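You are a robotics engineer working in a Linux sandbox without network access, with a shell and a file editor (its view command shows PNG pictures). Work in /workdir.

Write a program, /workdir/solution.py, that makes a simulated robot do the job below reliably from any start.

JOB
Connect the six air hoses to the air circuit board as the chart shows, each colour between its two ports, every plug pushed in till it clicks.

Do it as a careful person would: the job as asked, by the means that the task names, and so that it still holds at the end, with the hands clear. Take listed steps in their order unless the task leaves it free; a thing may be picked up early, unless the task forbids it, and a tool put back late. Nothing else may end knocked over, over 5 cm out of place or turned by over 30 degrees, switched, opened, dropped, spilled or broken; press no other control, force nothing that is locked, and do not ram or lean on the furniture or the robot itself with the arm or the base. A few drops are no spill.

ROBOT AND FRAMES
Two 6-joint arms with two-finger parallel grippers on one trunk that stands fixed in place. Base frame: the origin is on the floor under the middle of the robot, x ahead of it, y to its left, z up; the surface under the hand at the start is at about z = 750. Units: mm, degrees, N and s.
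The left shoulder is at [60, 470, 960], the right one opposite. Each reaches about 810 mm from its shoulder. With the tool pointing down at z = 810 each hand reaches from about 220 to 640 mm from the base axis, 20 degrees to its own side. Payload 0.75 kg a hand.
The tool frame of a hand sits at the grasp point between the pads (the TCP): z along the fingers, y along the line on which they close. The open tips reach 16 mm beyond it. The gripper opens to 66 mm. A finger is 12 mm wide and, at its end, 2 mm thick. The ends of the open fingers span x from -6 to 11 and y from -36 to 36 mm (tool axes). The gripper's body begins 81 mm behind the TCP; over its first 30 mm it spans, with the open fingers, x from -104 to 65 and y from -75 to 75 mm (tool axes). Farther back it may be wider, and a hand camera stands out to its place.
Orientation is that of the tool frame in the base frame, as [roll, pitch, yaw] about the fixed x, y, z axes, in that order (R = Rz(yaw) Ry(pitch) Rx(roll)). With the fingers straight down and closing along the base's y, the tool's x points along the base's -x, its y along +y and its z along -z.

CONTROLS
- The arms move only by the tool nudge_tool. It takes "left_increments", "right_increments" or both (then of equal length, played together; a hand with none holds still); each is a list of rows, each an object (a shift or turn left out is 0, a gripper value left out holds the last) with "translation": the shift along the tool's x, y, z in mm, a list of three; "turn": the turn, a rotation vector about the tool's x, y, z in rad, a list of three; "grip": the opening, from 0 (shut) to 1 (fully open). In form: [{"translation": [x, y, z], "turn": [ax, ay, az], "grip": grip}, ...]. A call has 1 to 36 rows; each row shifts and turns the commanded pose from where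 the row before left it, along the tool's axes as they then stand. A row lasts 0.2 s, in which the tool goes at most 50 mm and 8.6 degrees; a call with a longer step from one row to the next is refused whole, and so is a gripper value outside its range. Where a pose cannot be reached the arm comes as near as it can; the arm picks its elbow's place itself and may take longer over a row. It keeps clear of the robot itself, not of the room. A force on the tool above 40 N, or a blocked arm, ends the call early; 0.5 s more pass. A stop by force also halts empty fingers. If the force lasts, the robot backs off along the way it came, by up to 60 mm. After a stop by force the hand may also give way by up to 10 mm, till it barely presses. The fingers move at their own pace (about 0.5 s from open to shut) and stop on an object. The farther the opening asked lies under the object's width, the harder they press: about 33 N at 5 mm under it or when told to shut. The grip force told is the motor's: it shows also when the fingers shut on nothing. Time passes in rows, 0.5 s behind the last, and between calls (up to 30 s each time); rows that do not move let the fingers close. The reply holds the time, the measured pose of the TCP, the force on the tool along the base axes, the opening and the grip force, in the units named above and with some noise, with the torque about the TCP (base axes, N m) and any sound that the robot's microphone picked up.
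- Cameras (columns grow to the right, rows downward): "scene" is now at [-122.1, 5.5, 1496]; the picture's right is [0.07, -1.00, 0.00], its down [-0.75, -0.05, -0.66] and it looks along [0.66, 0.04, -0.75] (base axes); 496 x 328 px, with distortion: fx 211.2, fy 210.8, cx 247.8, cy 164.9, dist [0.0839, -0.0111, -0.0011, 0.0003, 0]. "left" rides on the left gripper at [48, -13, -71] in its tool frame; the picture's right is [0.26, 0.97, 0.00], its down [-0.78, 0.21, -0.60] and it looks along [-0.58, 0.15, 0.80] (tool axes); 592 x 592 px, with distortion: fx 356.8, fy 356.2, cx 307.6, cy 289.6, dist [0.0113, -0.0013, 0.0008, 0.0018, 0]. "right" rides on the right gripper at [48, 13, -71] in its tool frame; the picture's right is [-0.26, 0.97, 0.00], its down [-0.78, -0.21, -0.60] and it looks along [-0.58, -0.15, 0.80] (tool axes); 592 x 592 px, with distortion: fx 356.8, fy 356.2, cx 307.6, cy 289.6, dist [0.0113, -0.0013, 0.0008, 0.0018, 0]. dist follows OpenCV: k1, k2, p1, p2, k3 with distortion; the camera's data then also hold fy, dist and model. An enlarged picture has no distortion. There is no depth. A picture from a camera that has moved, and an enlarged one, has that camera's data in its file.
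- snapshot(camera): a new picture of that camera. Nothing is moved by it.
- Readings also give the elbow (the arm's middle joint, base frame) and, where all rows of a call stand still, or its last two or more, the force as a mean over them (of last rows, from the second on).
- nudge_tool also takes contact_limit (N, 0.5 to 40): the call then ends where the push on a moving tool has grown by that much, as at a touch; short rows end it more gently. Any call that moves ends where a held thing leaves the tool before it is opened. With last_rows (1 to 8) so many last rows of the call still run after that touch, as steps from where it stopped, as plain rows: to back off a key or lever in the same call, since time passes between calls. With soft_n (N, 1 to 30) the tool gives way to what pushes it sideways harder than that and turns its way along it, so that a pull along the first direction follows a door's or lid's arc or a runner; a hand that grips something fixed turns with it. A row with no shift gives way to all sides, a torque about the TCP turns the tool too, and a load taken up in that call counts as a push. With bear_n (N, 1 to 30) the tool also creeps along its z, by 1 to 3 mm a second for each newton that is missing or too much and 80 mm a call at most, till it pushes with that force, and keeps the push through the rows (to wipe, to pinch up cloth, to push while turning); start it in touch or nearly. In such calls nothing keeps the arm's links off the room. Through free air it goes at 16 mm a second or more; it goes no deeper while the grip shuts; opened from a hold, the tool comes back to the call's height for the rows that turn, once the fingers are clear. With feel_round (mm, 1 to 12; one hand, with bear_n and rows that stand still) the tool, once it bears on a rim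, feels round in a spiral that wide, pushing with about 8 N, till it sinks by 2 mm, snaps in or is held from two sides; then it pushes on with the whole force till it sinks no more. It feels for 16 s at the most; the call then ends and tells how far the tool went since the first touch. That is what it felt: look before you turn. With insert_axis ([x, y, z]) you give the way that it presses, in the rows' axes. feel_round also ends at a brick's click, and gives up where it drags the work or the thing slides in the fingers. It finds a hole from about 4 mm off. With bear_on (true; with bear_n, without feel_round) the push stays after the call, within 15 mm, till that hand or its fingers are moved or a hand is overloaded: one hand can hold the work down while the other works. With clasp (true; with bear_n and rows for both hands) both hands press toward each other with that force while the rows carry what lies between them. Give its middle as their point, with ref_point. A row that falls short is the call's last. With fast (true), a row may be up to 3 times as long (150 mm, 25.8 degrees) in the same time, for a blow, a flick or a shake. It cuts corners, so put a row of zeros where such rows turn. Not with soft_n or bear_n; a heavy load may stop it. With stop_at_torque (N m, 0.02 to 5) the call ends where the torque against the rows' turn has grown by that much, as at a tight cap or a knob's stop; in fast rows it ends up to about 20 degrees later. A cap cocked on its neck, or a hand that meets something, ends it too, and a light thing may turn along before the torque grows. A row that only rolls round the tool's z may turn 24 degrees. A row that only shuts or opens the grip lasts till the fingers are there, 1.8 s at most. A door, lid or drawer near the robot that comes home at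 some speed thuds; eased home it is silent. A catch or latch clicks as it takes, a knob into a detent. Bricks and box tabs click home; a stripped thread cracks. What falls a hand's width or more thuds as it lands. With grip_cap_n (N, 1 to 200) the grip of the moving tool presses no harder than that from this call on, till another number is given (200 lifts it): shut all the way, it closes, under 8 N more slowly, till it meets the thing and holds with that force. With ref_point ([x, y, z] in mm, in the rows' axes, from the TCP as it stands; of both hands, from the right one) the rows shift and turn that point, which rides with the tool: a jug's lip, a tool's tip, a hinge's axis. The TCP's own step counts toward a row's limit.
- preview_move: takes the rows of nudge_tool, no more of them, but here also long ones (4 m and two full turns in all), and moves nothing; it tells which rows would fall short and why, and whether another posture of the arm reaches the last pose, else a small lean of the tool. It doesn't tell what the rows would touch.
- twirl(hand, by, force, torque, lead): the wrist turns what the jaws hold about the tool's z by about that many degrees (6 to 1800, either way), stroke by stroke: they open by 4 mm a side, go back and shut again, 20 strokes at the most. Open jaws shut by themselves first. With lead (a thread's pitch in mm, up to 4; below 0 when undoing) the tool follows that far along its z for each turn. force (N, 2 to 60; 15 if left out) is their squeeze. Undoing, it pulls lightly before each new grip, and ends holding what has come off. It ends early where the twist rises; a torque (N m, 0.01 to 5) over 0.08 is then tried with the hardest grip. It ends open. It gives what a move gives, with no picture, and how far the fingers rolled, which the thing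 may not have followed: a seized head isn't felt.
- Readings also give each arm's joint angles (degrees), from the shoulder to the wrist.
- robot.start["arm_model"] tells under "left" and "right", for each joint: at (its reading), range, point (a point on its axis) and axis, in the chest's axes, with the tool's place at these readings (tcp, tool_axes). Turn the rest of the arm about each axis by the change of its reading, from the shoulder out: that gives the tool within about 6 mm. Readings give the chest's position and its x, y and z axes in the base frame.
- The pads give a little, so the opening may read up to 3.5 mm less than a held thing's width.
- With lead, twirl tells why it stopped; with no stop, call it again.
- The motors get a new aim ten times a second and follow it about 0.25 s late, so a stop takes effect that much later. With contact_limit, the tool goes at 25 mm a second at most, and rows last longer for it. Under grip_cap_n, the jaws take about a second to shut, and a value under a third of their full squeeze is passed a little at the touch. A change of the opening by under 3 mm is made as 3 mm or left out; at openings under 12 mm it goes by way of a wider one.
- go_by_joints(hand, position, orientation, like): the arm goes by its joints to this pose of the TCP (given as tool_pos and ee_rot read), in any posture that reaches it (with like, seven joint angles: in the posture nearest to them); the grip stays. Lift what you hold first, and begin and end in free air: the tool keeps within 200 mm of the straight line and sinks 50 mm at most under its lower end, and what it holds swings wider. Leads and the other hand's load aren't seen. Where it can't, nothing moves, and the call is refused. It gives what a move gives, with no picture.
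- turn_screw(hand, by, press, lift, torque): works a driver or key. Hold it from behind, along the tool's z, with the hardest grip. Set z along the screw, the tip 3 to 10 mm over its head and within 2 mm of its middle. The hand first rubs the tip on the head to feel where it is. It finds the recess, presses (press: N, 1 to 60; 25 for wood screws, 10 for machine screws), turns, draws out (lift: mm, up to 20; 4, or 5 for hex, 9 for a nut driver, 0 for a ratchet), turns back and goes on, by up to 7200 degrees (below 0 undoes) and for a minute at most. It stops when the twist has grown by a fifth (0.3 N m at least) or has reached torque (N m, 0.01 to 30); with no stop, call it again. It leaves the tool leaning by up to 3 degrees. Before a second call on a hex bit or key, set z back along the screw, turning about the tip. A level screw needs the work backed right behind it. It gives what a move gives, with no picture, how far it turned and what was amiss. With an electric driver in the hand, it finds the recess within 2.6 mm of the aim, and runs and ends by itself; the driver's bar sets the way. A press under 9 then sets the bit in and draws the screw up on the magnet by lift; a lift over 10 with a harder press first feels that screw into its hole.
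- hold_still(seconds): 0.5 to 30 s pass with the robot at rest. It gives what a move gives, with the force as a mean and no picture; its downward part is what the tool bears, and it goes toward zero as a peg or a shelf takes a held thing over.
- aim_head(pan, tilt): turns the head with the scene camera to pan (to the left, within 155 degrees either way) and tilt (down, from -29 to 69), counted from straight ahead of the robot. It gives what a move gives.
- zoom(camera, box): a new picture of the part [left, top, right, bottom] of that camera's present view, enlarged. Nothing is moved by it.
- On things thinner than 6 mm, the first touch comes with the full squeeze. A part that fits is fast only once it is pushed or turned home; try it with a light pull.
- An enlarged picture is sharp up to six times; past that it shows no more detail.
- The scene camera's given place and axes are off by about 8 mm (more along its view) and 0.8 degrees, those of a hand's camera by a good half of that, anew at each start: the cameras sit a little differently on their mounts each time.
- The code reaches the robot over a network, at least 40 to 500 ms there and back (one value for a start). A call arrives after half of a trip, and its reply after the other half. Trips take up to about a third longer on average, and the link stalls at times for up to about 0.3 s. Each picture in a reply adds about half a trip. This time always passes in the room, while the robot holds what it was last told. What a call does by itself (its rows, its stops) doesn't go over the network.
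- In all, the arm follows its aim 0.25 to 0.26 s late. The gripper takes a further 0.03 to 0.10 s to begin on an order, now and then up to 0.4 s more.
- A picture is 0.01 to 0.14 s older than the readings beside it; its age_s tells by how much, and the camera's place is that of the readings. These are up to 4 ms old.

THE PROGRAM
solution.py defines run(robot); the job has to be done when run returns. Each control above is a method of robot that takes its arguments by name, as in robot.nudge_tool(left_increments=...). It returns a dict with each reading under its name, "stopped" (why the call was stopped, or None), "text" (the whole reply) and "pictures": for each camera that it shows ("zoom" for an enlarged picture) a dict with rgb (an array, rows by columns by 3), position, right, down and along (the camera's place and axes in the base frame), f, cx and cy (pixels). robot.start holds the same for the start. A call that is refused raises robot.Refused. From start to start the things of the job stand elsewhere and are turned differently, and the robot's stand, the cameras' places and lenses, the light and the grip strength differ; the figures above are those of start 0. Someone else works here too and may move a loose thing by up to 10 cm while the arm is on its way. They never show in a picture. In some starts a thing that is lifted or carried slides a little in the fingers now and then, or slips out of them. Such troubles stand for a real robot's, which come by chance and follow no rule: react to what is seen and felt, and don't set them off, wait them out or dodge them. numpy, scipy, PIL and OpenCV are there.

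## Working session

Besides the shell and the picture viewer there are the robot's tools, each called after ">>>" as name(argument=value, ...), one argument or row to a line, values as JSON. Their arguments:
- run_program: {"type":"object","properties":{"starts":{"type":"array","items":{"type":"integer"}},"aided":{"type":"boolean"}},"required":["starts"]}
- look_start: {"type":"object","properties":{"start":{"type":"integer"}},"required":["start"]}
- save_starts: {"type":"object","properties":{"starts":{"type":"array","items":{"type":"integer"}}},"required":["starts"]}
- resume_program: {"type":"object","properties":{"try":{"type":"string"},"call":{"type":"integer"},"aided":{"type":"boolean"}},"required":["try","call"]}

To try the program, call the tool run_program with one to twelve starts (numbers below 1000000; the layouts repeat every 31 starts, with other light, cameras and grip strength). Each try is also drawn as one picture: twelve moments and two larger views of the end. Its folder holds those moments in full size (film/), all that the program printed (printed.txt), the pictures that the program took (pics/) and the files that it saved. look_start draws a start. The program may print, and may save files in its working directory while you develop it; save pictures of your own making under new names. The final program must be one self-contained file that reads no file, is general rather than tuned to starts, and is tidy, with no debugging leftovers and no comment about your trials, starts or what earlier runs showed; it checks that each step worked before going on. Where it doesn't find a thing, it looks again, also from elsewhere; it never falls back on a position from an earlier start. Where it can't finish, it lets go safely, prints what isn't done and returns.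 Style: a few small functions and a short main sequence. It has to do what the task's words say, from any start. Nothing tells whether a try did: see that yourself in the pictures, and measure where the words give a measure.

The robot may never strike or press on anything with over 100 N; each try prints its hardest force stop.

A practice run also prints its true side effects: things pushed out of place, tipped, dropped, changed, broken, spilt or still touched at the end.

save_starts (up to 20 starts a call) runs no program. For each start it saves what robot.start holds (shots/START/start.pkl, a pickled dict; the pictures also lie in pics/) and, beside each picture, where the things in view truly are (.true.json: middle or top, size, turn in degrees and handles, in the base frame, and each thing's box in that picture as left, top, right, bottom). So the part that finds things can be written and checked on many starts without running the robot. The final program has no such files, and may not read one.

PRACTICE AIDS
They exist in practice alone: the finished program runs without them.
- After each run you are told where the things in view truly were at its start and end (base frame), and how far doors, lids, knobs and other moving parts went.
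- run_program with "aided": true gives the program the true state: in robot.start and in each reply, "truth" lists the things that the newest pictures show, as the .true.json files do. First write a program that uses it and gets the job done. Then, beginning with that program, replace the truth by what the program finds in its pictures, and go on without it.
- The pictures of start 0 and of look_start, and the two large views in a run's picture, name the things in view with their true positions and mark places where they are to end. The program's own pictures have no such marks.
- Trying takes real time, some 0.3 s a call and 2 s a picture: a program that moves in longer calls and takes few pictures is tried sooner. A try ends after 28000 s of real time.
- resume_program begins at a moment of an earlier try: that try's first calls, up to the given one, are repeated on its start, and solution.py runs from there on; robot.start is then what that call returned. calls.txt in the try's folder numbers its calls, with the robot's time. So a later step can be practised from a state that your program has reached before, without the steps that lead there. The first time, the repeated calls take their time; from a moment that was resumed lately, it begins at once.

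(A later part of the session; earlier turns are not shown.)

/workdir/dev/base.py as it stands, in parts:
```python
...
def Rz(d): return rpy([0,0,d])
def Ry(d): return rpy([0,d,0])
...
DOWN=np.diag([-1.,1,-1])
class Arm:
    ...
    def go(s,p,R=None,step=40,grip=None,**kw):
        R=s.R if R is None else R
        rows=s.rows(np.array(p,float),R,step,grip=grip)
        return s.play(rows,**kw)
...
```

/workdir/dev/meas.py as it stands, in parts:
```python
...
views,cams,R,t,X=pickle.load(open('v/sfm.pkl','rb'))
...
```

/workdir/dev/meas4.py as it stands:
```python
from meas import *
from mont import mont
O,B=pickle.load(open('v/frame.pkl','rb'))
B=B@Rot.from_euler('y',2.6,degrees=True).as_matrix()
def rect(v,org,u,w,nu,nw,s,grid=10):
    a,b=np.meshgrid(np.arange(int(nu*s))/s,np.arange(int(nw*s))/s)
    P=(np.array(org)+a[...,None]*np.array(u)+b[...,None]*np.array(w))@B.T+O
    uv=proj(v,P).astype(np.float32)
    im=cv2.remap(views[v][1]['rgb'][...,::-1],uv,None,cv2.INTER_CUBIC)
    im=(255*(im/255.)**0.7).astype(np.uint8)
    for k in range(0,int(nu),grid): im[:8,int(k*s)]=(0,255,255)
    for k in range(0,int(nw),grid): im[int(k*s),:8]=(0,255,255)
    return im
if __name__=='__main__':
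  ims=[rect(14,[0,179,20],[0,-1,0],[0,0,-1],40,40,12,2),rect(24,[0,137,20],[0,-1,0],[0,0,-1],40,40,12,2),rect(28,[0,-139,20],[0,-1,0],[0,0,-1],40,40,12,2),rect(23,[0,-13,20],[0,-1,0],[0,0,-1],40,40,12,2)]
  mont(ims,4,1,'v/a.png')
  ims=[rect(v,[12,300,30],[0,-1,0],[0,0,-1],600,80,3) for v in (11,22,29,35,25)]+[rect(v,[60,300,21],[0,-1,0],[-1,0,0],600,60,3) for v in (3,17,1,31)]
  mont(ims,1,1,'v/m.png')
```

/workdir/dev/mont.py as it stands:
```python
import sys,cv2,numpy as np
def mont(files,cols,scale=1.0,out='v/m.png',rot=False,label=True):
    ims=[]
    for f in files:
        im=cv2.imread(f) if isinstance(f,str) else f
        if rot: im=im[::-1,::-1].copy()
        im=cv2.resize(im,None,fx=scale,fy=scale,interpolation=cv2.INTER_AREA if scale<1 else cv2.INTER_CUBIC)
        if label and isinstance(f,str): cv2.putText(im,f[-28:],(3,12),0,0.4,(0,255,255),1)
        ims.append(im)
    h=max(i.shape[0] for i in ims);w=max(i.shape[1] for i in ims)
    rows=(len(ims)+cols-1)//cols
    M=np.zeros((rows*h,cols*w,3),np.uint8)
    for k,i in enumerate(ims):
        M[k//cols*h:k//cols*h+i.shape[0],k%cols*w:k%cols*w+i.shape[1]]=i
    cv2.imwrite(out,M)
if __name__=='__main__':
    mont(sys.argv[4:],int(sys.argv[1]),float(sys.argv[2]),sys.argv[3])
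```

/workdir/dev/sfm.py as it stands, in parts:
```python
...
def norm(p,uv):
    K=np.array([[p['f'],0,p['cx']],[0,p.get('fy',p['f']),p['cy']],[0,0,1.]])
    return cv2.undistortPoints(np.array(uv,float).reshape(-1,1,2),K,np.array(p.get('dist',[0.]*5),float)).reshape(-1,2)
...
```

View /workdir/v/a.png

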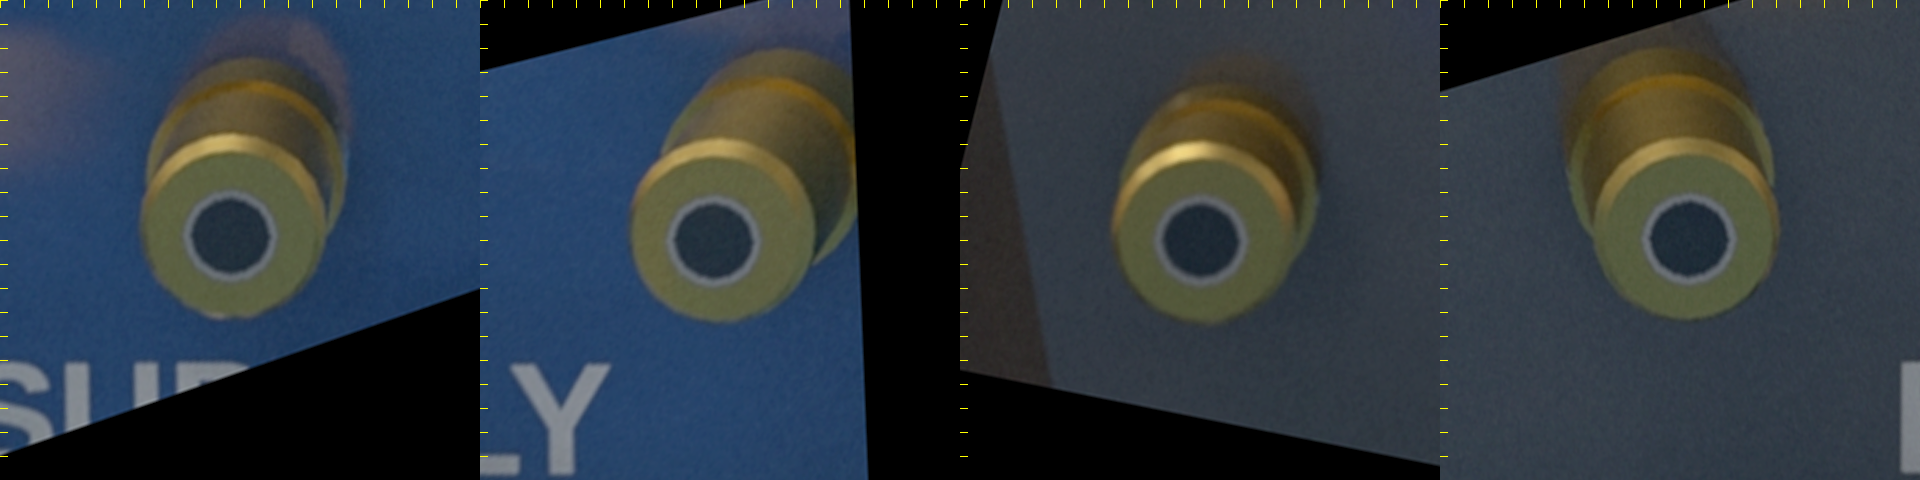

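View /workdir/v/m.png

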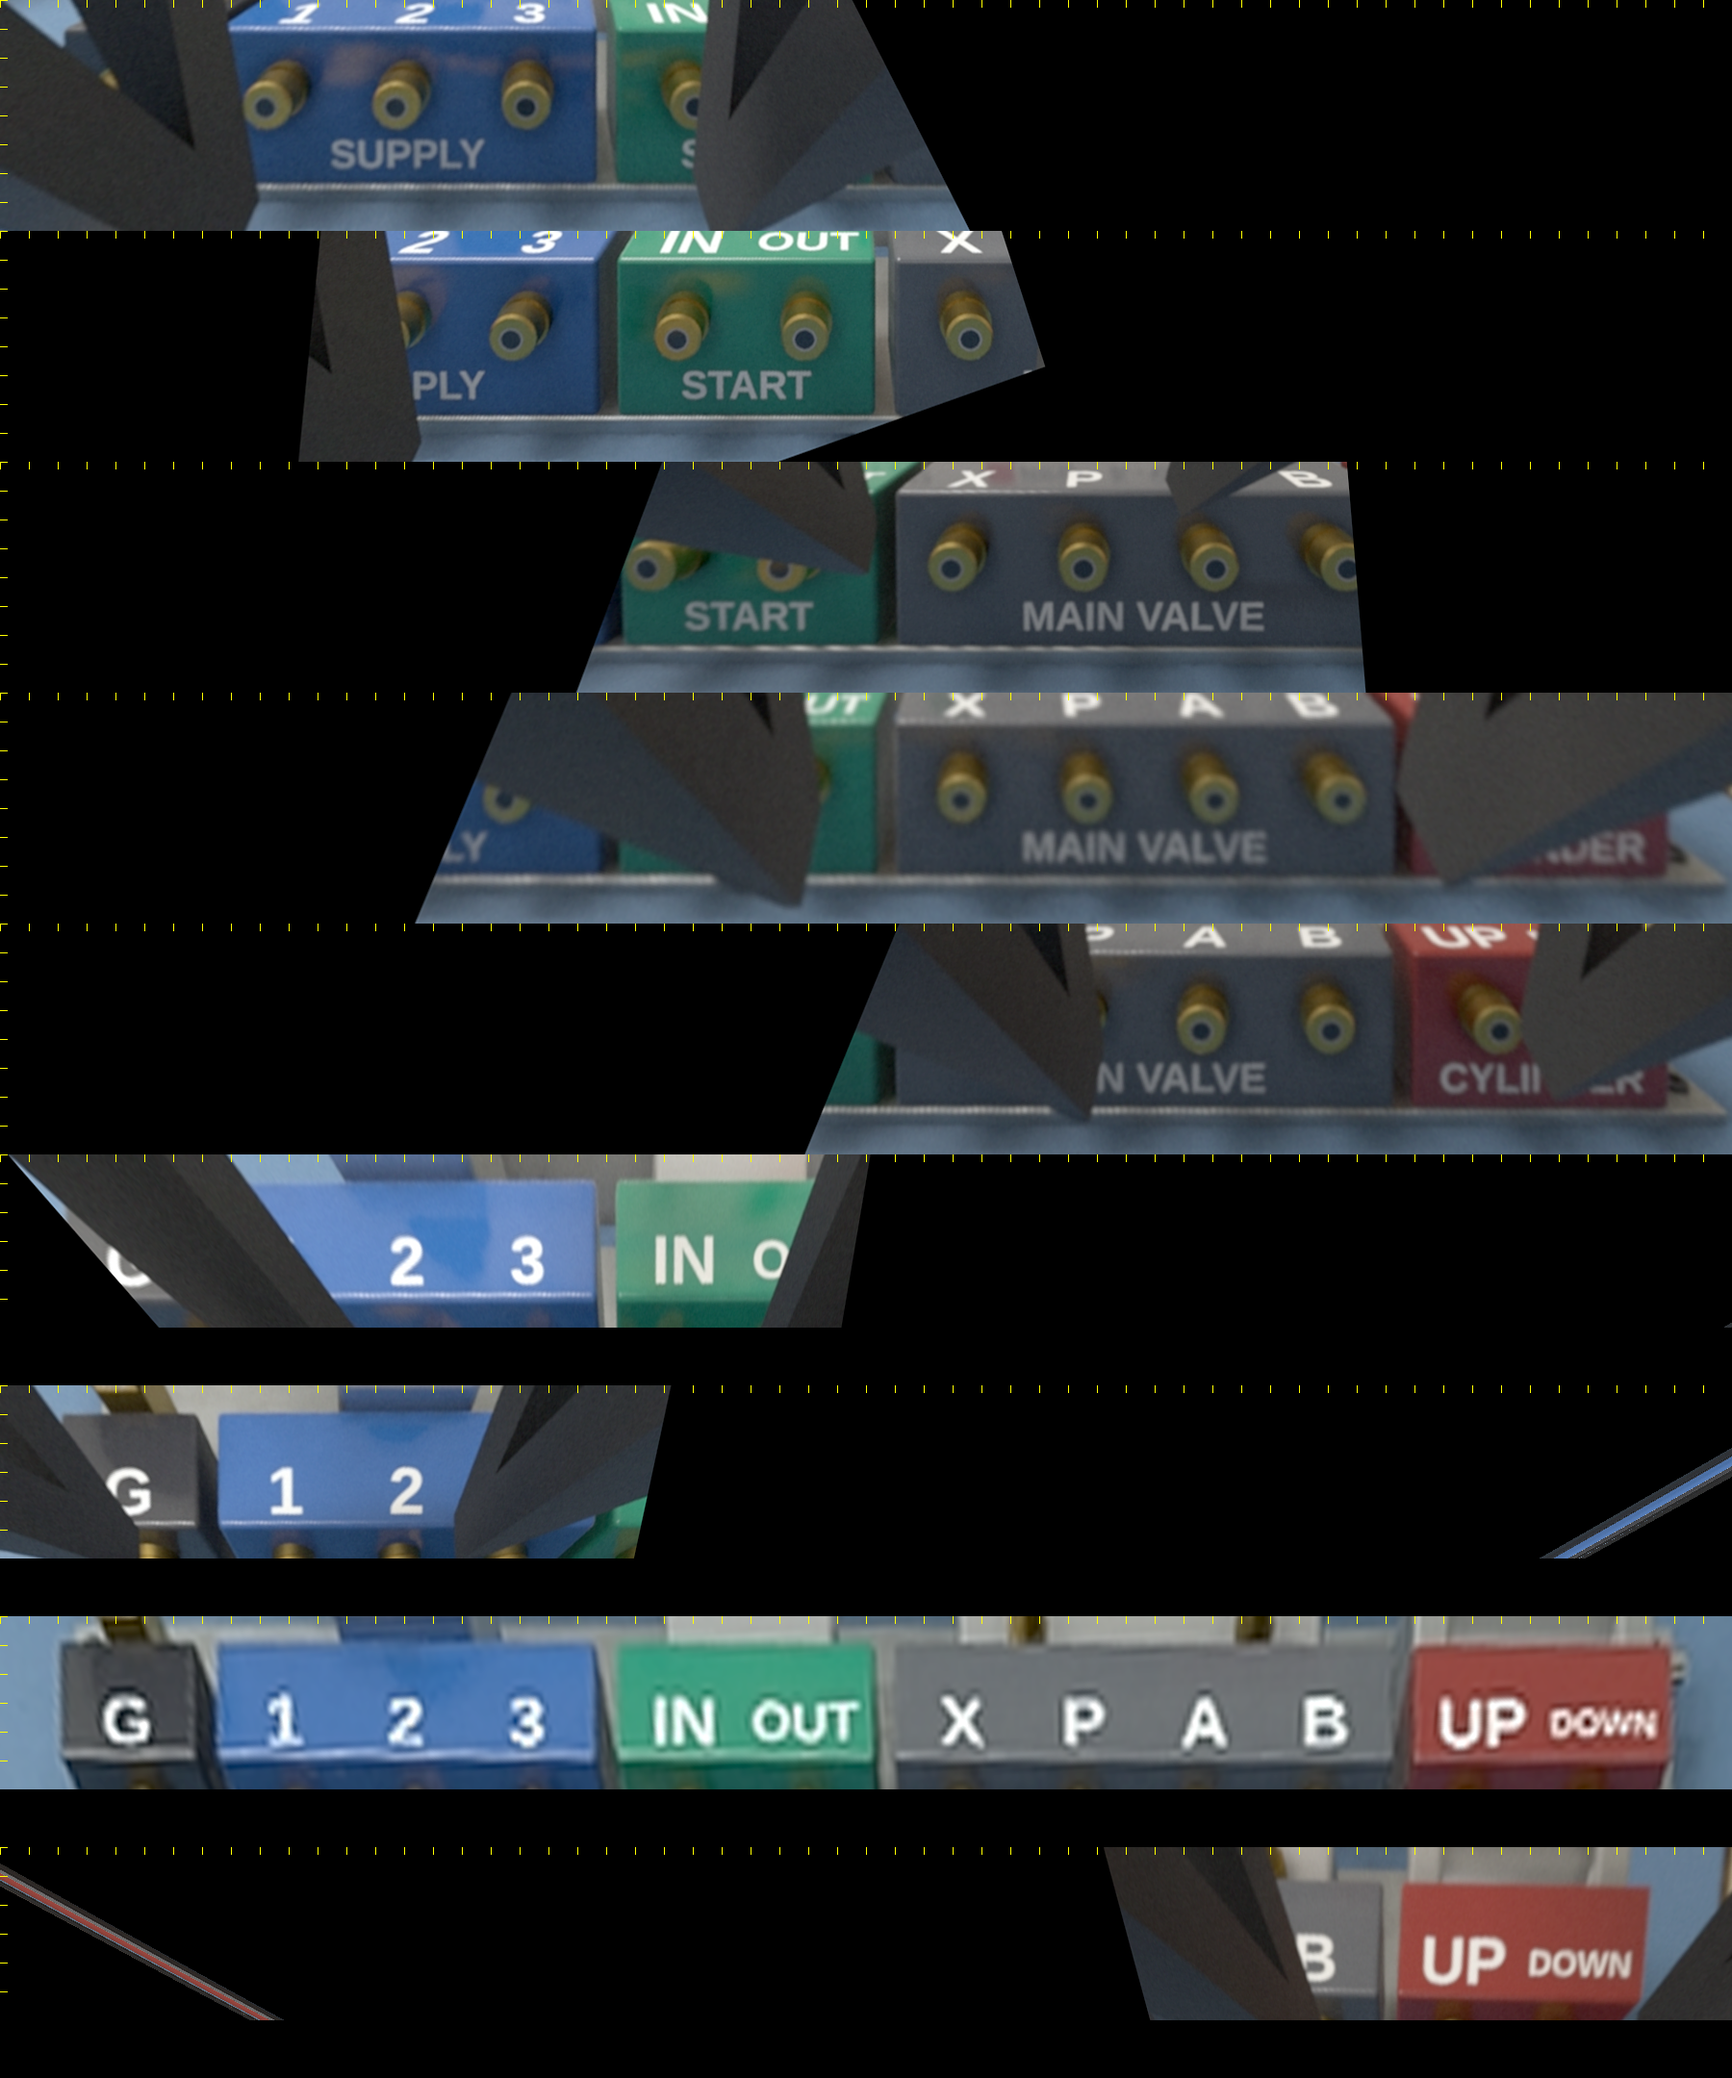

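```bash
cd /workdir; cat > dev/meas5.py <<'E'
from meas4 import *
ims=[]
for z in (-34,-32,-30):
  ims+=[rect(v,[-25,150,z],[0,-1,0],[-1,0,0],80,50,5) for v in (2,3,4,5,24)]
mont(ims,5,1,'v/m.png')
E
python3 dev/meas5.py; python3 dev/mont.py 1 2.5 v/a.png runs/004_start0/pics/010_zoom.png
```

```text
(no output)
```

View /workdir/v/m.png

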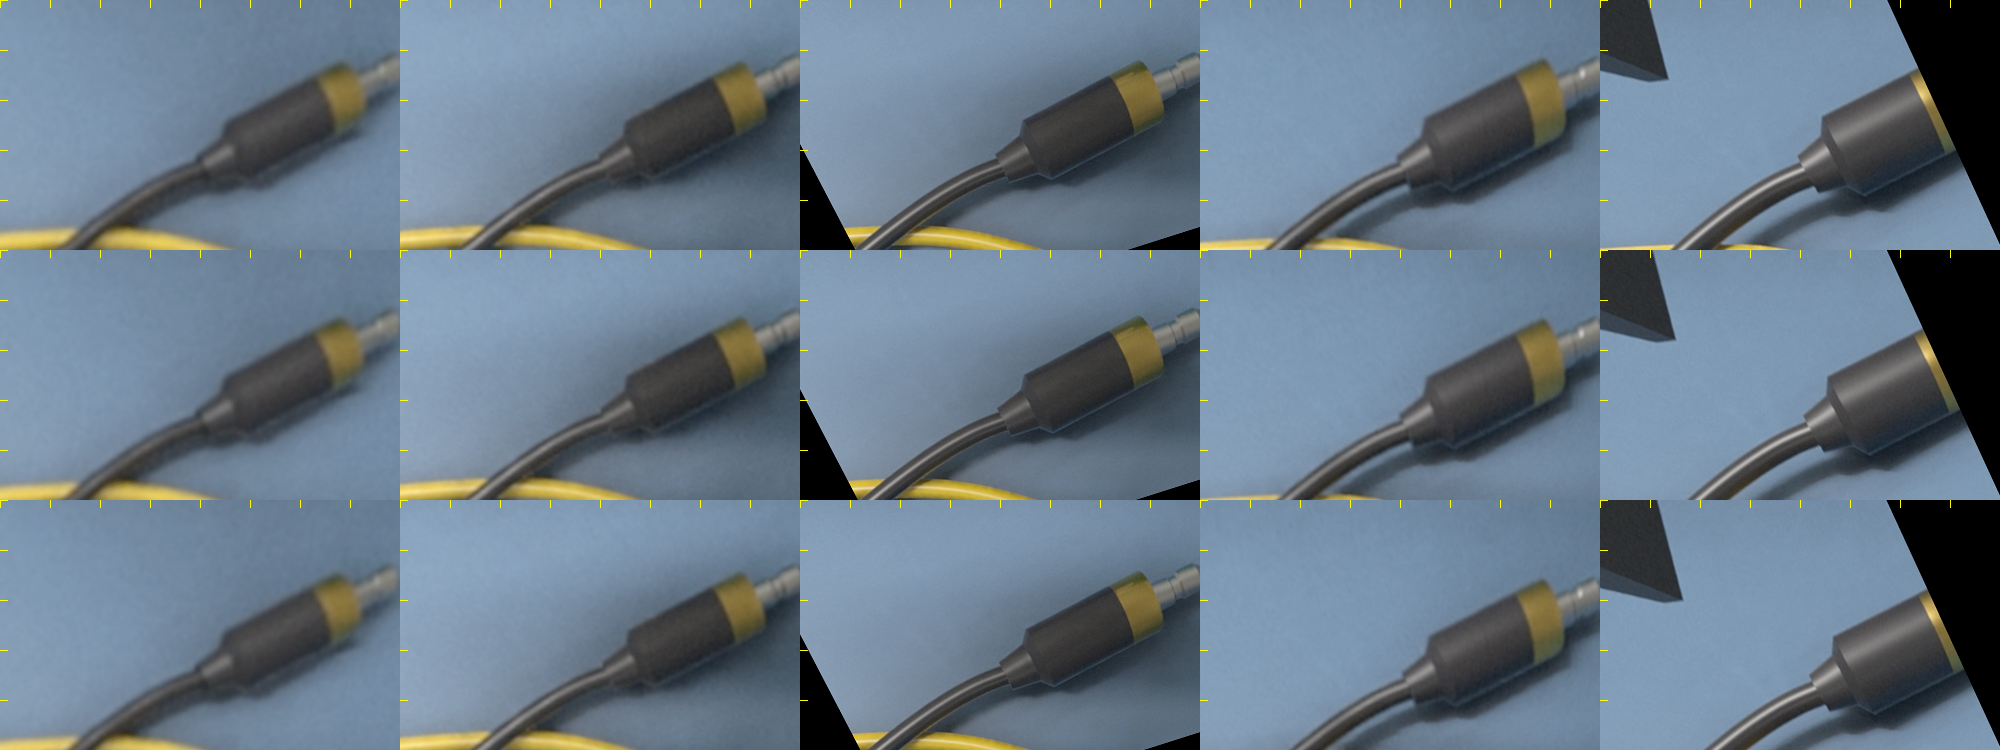

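```bash
cd /workdir; cat > dev/meas6.py <<'E'
from meas4 import *
a=np.array([-25-170/5,150-205/5,-31.]);b=np.array([-25-68/5,150-400/5,-31.5])
d=(b-a)/np.linalg.norm(b-a)
ims=[]
for v in (4,5,24):
    c=(t[views[v][0]]-O)@B;w=np.cross(d,c-(a+b)/2);w/=np.linalg.norm(w)
    ims.append(rect(v,a-d*6-w*10,d,w,62,20,30,1))
mont(ims,1,1,'v/m.png')
E
python3 dev/meas6.py
```

```text
(no output)
```

View /workdir/v/m.png

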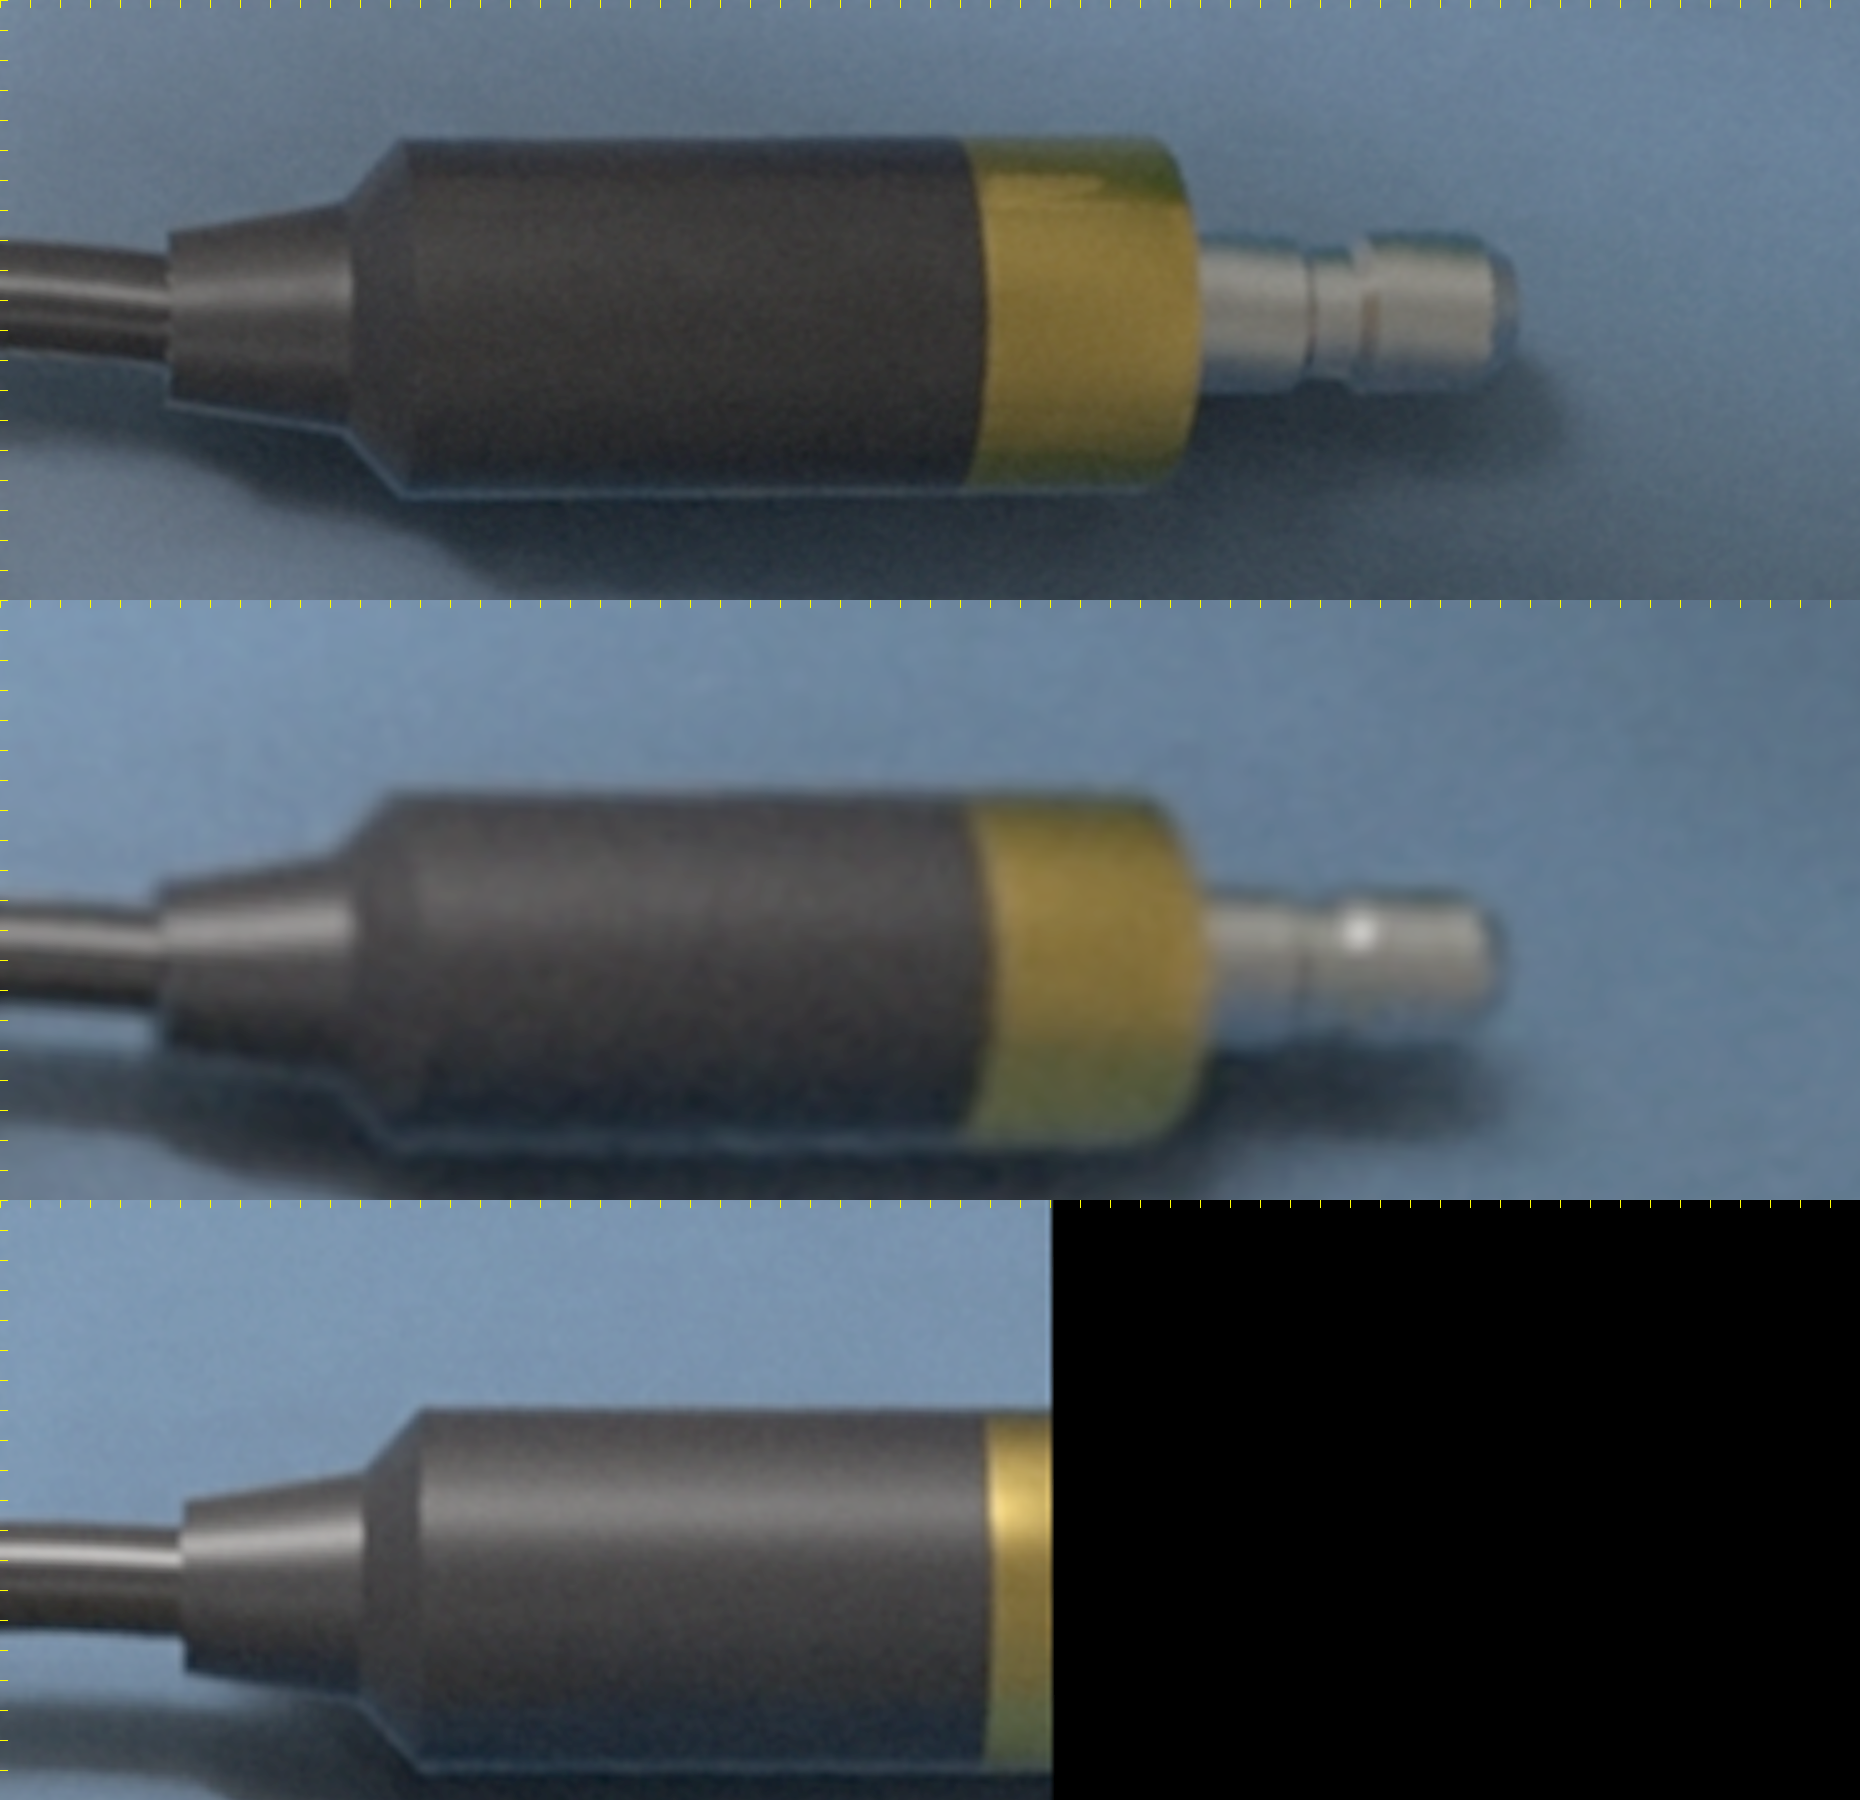

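```bash
cd /workdir; cat dev/base.py > solution.py; cat >> solution.py <<'E'
def run(robot):
    L=Arm(robot,'left');R=Arm(robot,'right')
    log=[]
    def shot(c,box=None):
        r=robot.snapshot(camera=c) if box is None else robot.zoom(camera=c,box=box)
        r=dict(r);r['L']=L.last;r['R']=R.last
        log.append(r)
    L.go([400,130,900],DOWN)
    R.go([400,-130,900],DOWN)
    for g in (1,0.5,0.3,0.18,0):
        L.go(L.p,grip=g);R.go(R.p,grip=g)
        shot('left');shot('right')
    R.go(R.p,grip=1);L.go(L.p,grip=0.18)
    R.go([400,-130,900],Rz(90)@Ry(-55)@DOWN)
    shot('right');shot('right',[150,150,450,450])
    L.go([400,130,900],Rz(90)@DOWN)
    shot('right');shot('right',[150,150,450,450])
    L.go([400,130,900],Rz(-90)@DOWN)
    shot('right');shot('right',[150,150,450,450])
    pickle.dump(log,open('log.pkl','wb'))
E
```

```text
(no output)
```

>>> run_program(
  starts=[0],
  aided=true,
)

```text
start 0: the program ran to its end; ended at 30 s after 33 calls; force stops 0; side effects: none; picture: runs/007_start0/film.png
truly, at the start (base frame, mm): green air hose middle [339.0, 123.0, 753.0]; green hose plug middle [293.0, 235.0, 756.0], turned -159.0 degrees; green hose plug middle [384.0, 11.0, 756.0], turned 26.0 degrees; orange air hose middle [302.0, -140.0, 753.0]; orange hose plug middle [318.0, -20.0, 756.0], turned -17.0 degrees; orange hose plug middle [284.0, -260.0, 756.0], turned 176.0 degrees; red air hose middle [299.0, 7.0, 753.0]; red hose plug middle [359.0, 151.0, 756.0], turned -120.0 degrees; red hose plug middle [247.0, -140.0, 756.0], turned 94.0 degrees; black air hose middle [458.0, 238.0, 754.0]; black hose plug middle [410.0, 350.0, 756.0], turned -159.0 degrees; black hose plug middle [510.0, 130.0,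 756.0], turned -62.0 degrees; blue air hose middle [406.0, 38.0, 753.0]; blue hose plug middle [410.0, 219.0, 756.0], turned 178.0 degrees; blue hose plug middle [403.0, -143.0, 756.0], turned 177.0 degrees; yellow air hose middle [478.0, 117.0, 753.0]
truly, at the end (base frame, mm): green air hose middle [339.0, 123.0, 753.0]; green hose plug middle [293.0, 235.0, 756.0], turned -159.0 degrees; green hose plug middle [384.0, 11.0, 756.0], turned 26.0 degrees; orange air hose middle [302.0, -140.0, 753.0]; orange hose plug middle [318.0, -20.0, 756.0], turned -17.0 degrees; orange hose plug middle [284.0, -260.0, 756.0], turned 176.0 degrees; red air hose middle [299.0, 7.0, 753.0]; red hose plug middle [359.0, 151.0, 756.0], turned -120.0 degrees; red hose plug middle [247.0, -140.0, 756.0], turned 94.0 degrees; black air hose middle [458.0, 238.0, 754.0]; black hose plug middle [410.0, 350.0, 756.0], turned -159.0 degrees; black hose plug middle [510.0, 130.0, 756.0], turned -62.0 degrees; blue air hose middle [406.0, 38.0, 753.0]; blue hose plug middle [410.0, 219.0, 756.0], turned 178.0 degrees; blue hose plug middle [403.0, -143.0, 756.0], turned 177.0 degrees; yellow air hose middle [478.0, 117.0, 753.0]
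left t 2.0 cmd [400. 130. 900.] err [-4.1  0.7  2.5] rot [ 0.3  0.3 -0.1] F [-9.2, 7.9, -1.4] w 66.0 None []
right t 3.4 cmd [ 400. -130.  900.] err [-3.1  1.1 11.7] rot [ 0.7 -0.6  0.1] F [1.1, 1.8, 3.1] w 66.0 None []
left t 4.2 cmd [400. 130. 900.] err [-2.6 -0.4  2. ] rot [ 0.1  0.2 -0.1] F [-5.7, 6.2, 0.3] w 66.0 None []
right t 5.1 cmd [ 400. -130.  900.] err [-3.5  0.6 10.5] rot [ 0.7 -0.6  0.1] F [1.7, 2.0, 3.8] w 66.0 None []
left t 6.5 cmd [400. 130. 900.] err [-1.9 -0.5  1.6] rot [ 0.   0.2 -0.1] F [-8.6, 8.3, -0.5] w 33.0 None []
right t 7.5 cmd [ 400. -130.  900.] err [-2.9  0.5  9.9] rot [ 0.8 -0.6  0.1] F [1.3, 2.5, 3.2] w 33.0 None []
left t 8.9 cmd [400. 130. 900.] err [-1.5 -0.8  1.8] rot [-0.1  0.3 -0.1] F [-3.8, 3.6, 1.4] w 20.0 None []
right t 9.9 cmd [ 400. -130.  900.] err [-3.1  0.1  8.9] rot [ 0.7 -0.6  0.1] F [2.8, 3.0, 2.8] w 20.0 None []
left t 11.3 cmd [400. 130. 900.] err [-0.8 -0.4  1.6] rot [ 0.   0.1 -0.1] F [-3.2, 3.3, 1.3] w 12.1 None []
right t 12.2 cmd [ 400. -130.  900.] err [-3.2 -0.2  8.1] rot [ 0.7 -0.5  0. ] F [-1.1, 2.2, 2.8] w 12.1 None []
left t 13.6 cmd [400. 130. 900.] err [-1.1 -0.9  1.5] rot [-0.1  0.2  0. ] F [-2.9, 2.7, 1.1] w 0.0 None []
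right t 14.6 cmd [ 400. -130.  900.] err [-3.1 -0.6  7.8] rot [ 0.6 -0.5  0. ] F [-2.8, -1.8, 0.5] w 0.0 None []
right t 16.2 cmd [ 400. -130.  900.] err [-3.1 -0.6  7.7] rot [ 0.6 -0.5  0. ] F [-3.6, -2.9, 0.3] w 66.0 None []
left t 17.2 cmd [400. 130. 900.] err [-0.5 -1.   1.4] rot [-0.1  0.1  0.1] F [-0.2, 0.8, 2.7] w 12.1 None []
right t 20.5 cmd [ 400. -130.  900.] err [-3.7 -0.5  3.8] rot [ 0.1 -0.2 -0. ] F [-9.0, -3.8, 1.2] w 66.0 None []
left t 24.0 cmd [400. 130. 900.] err [-0.4 -1.3  1. ] rot [-0.2  0.2 -0. ] F [-1.0, 1.4, 1.7] w 12.1 None []
left t 29.6 cmd [400. 130. 900.] err [-0.4 -0.9  0.6] rot [-0.1  0.2  0.2] F [1.6, -0.2, 1.5] w 12.1 None []
```

```bash
cd /workdir; python3 - <<'E'
import sys,glob; sys.path.insert(0,'dev')
from mont import mont
P=sorted(glob.glob('runs/007*'))[0]+'/pics/'
fs=sorted(glob.glob(P+'0*.png'))[3:]
mont(fs[:10:2]+fs[1:10:2],5,0.66,'v/m.png',rot=True)
mont(fs[10::2]+fs[11::2],3,1,'v/a.png',rot=True)
E
```

```text
(no output)
```

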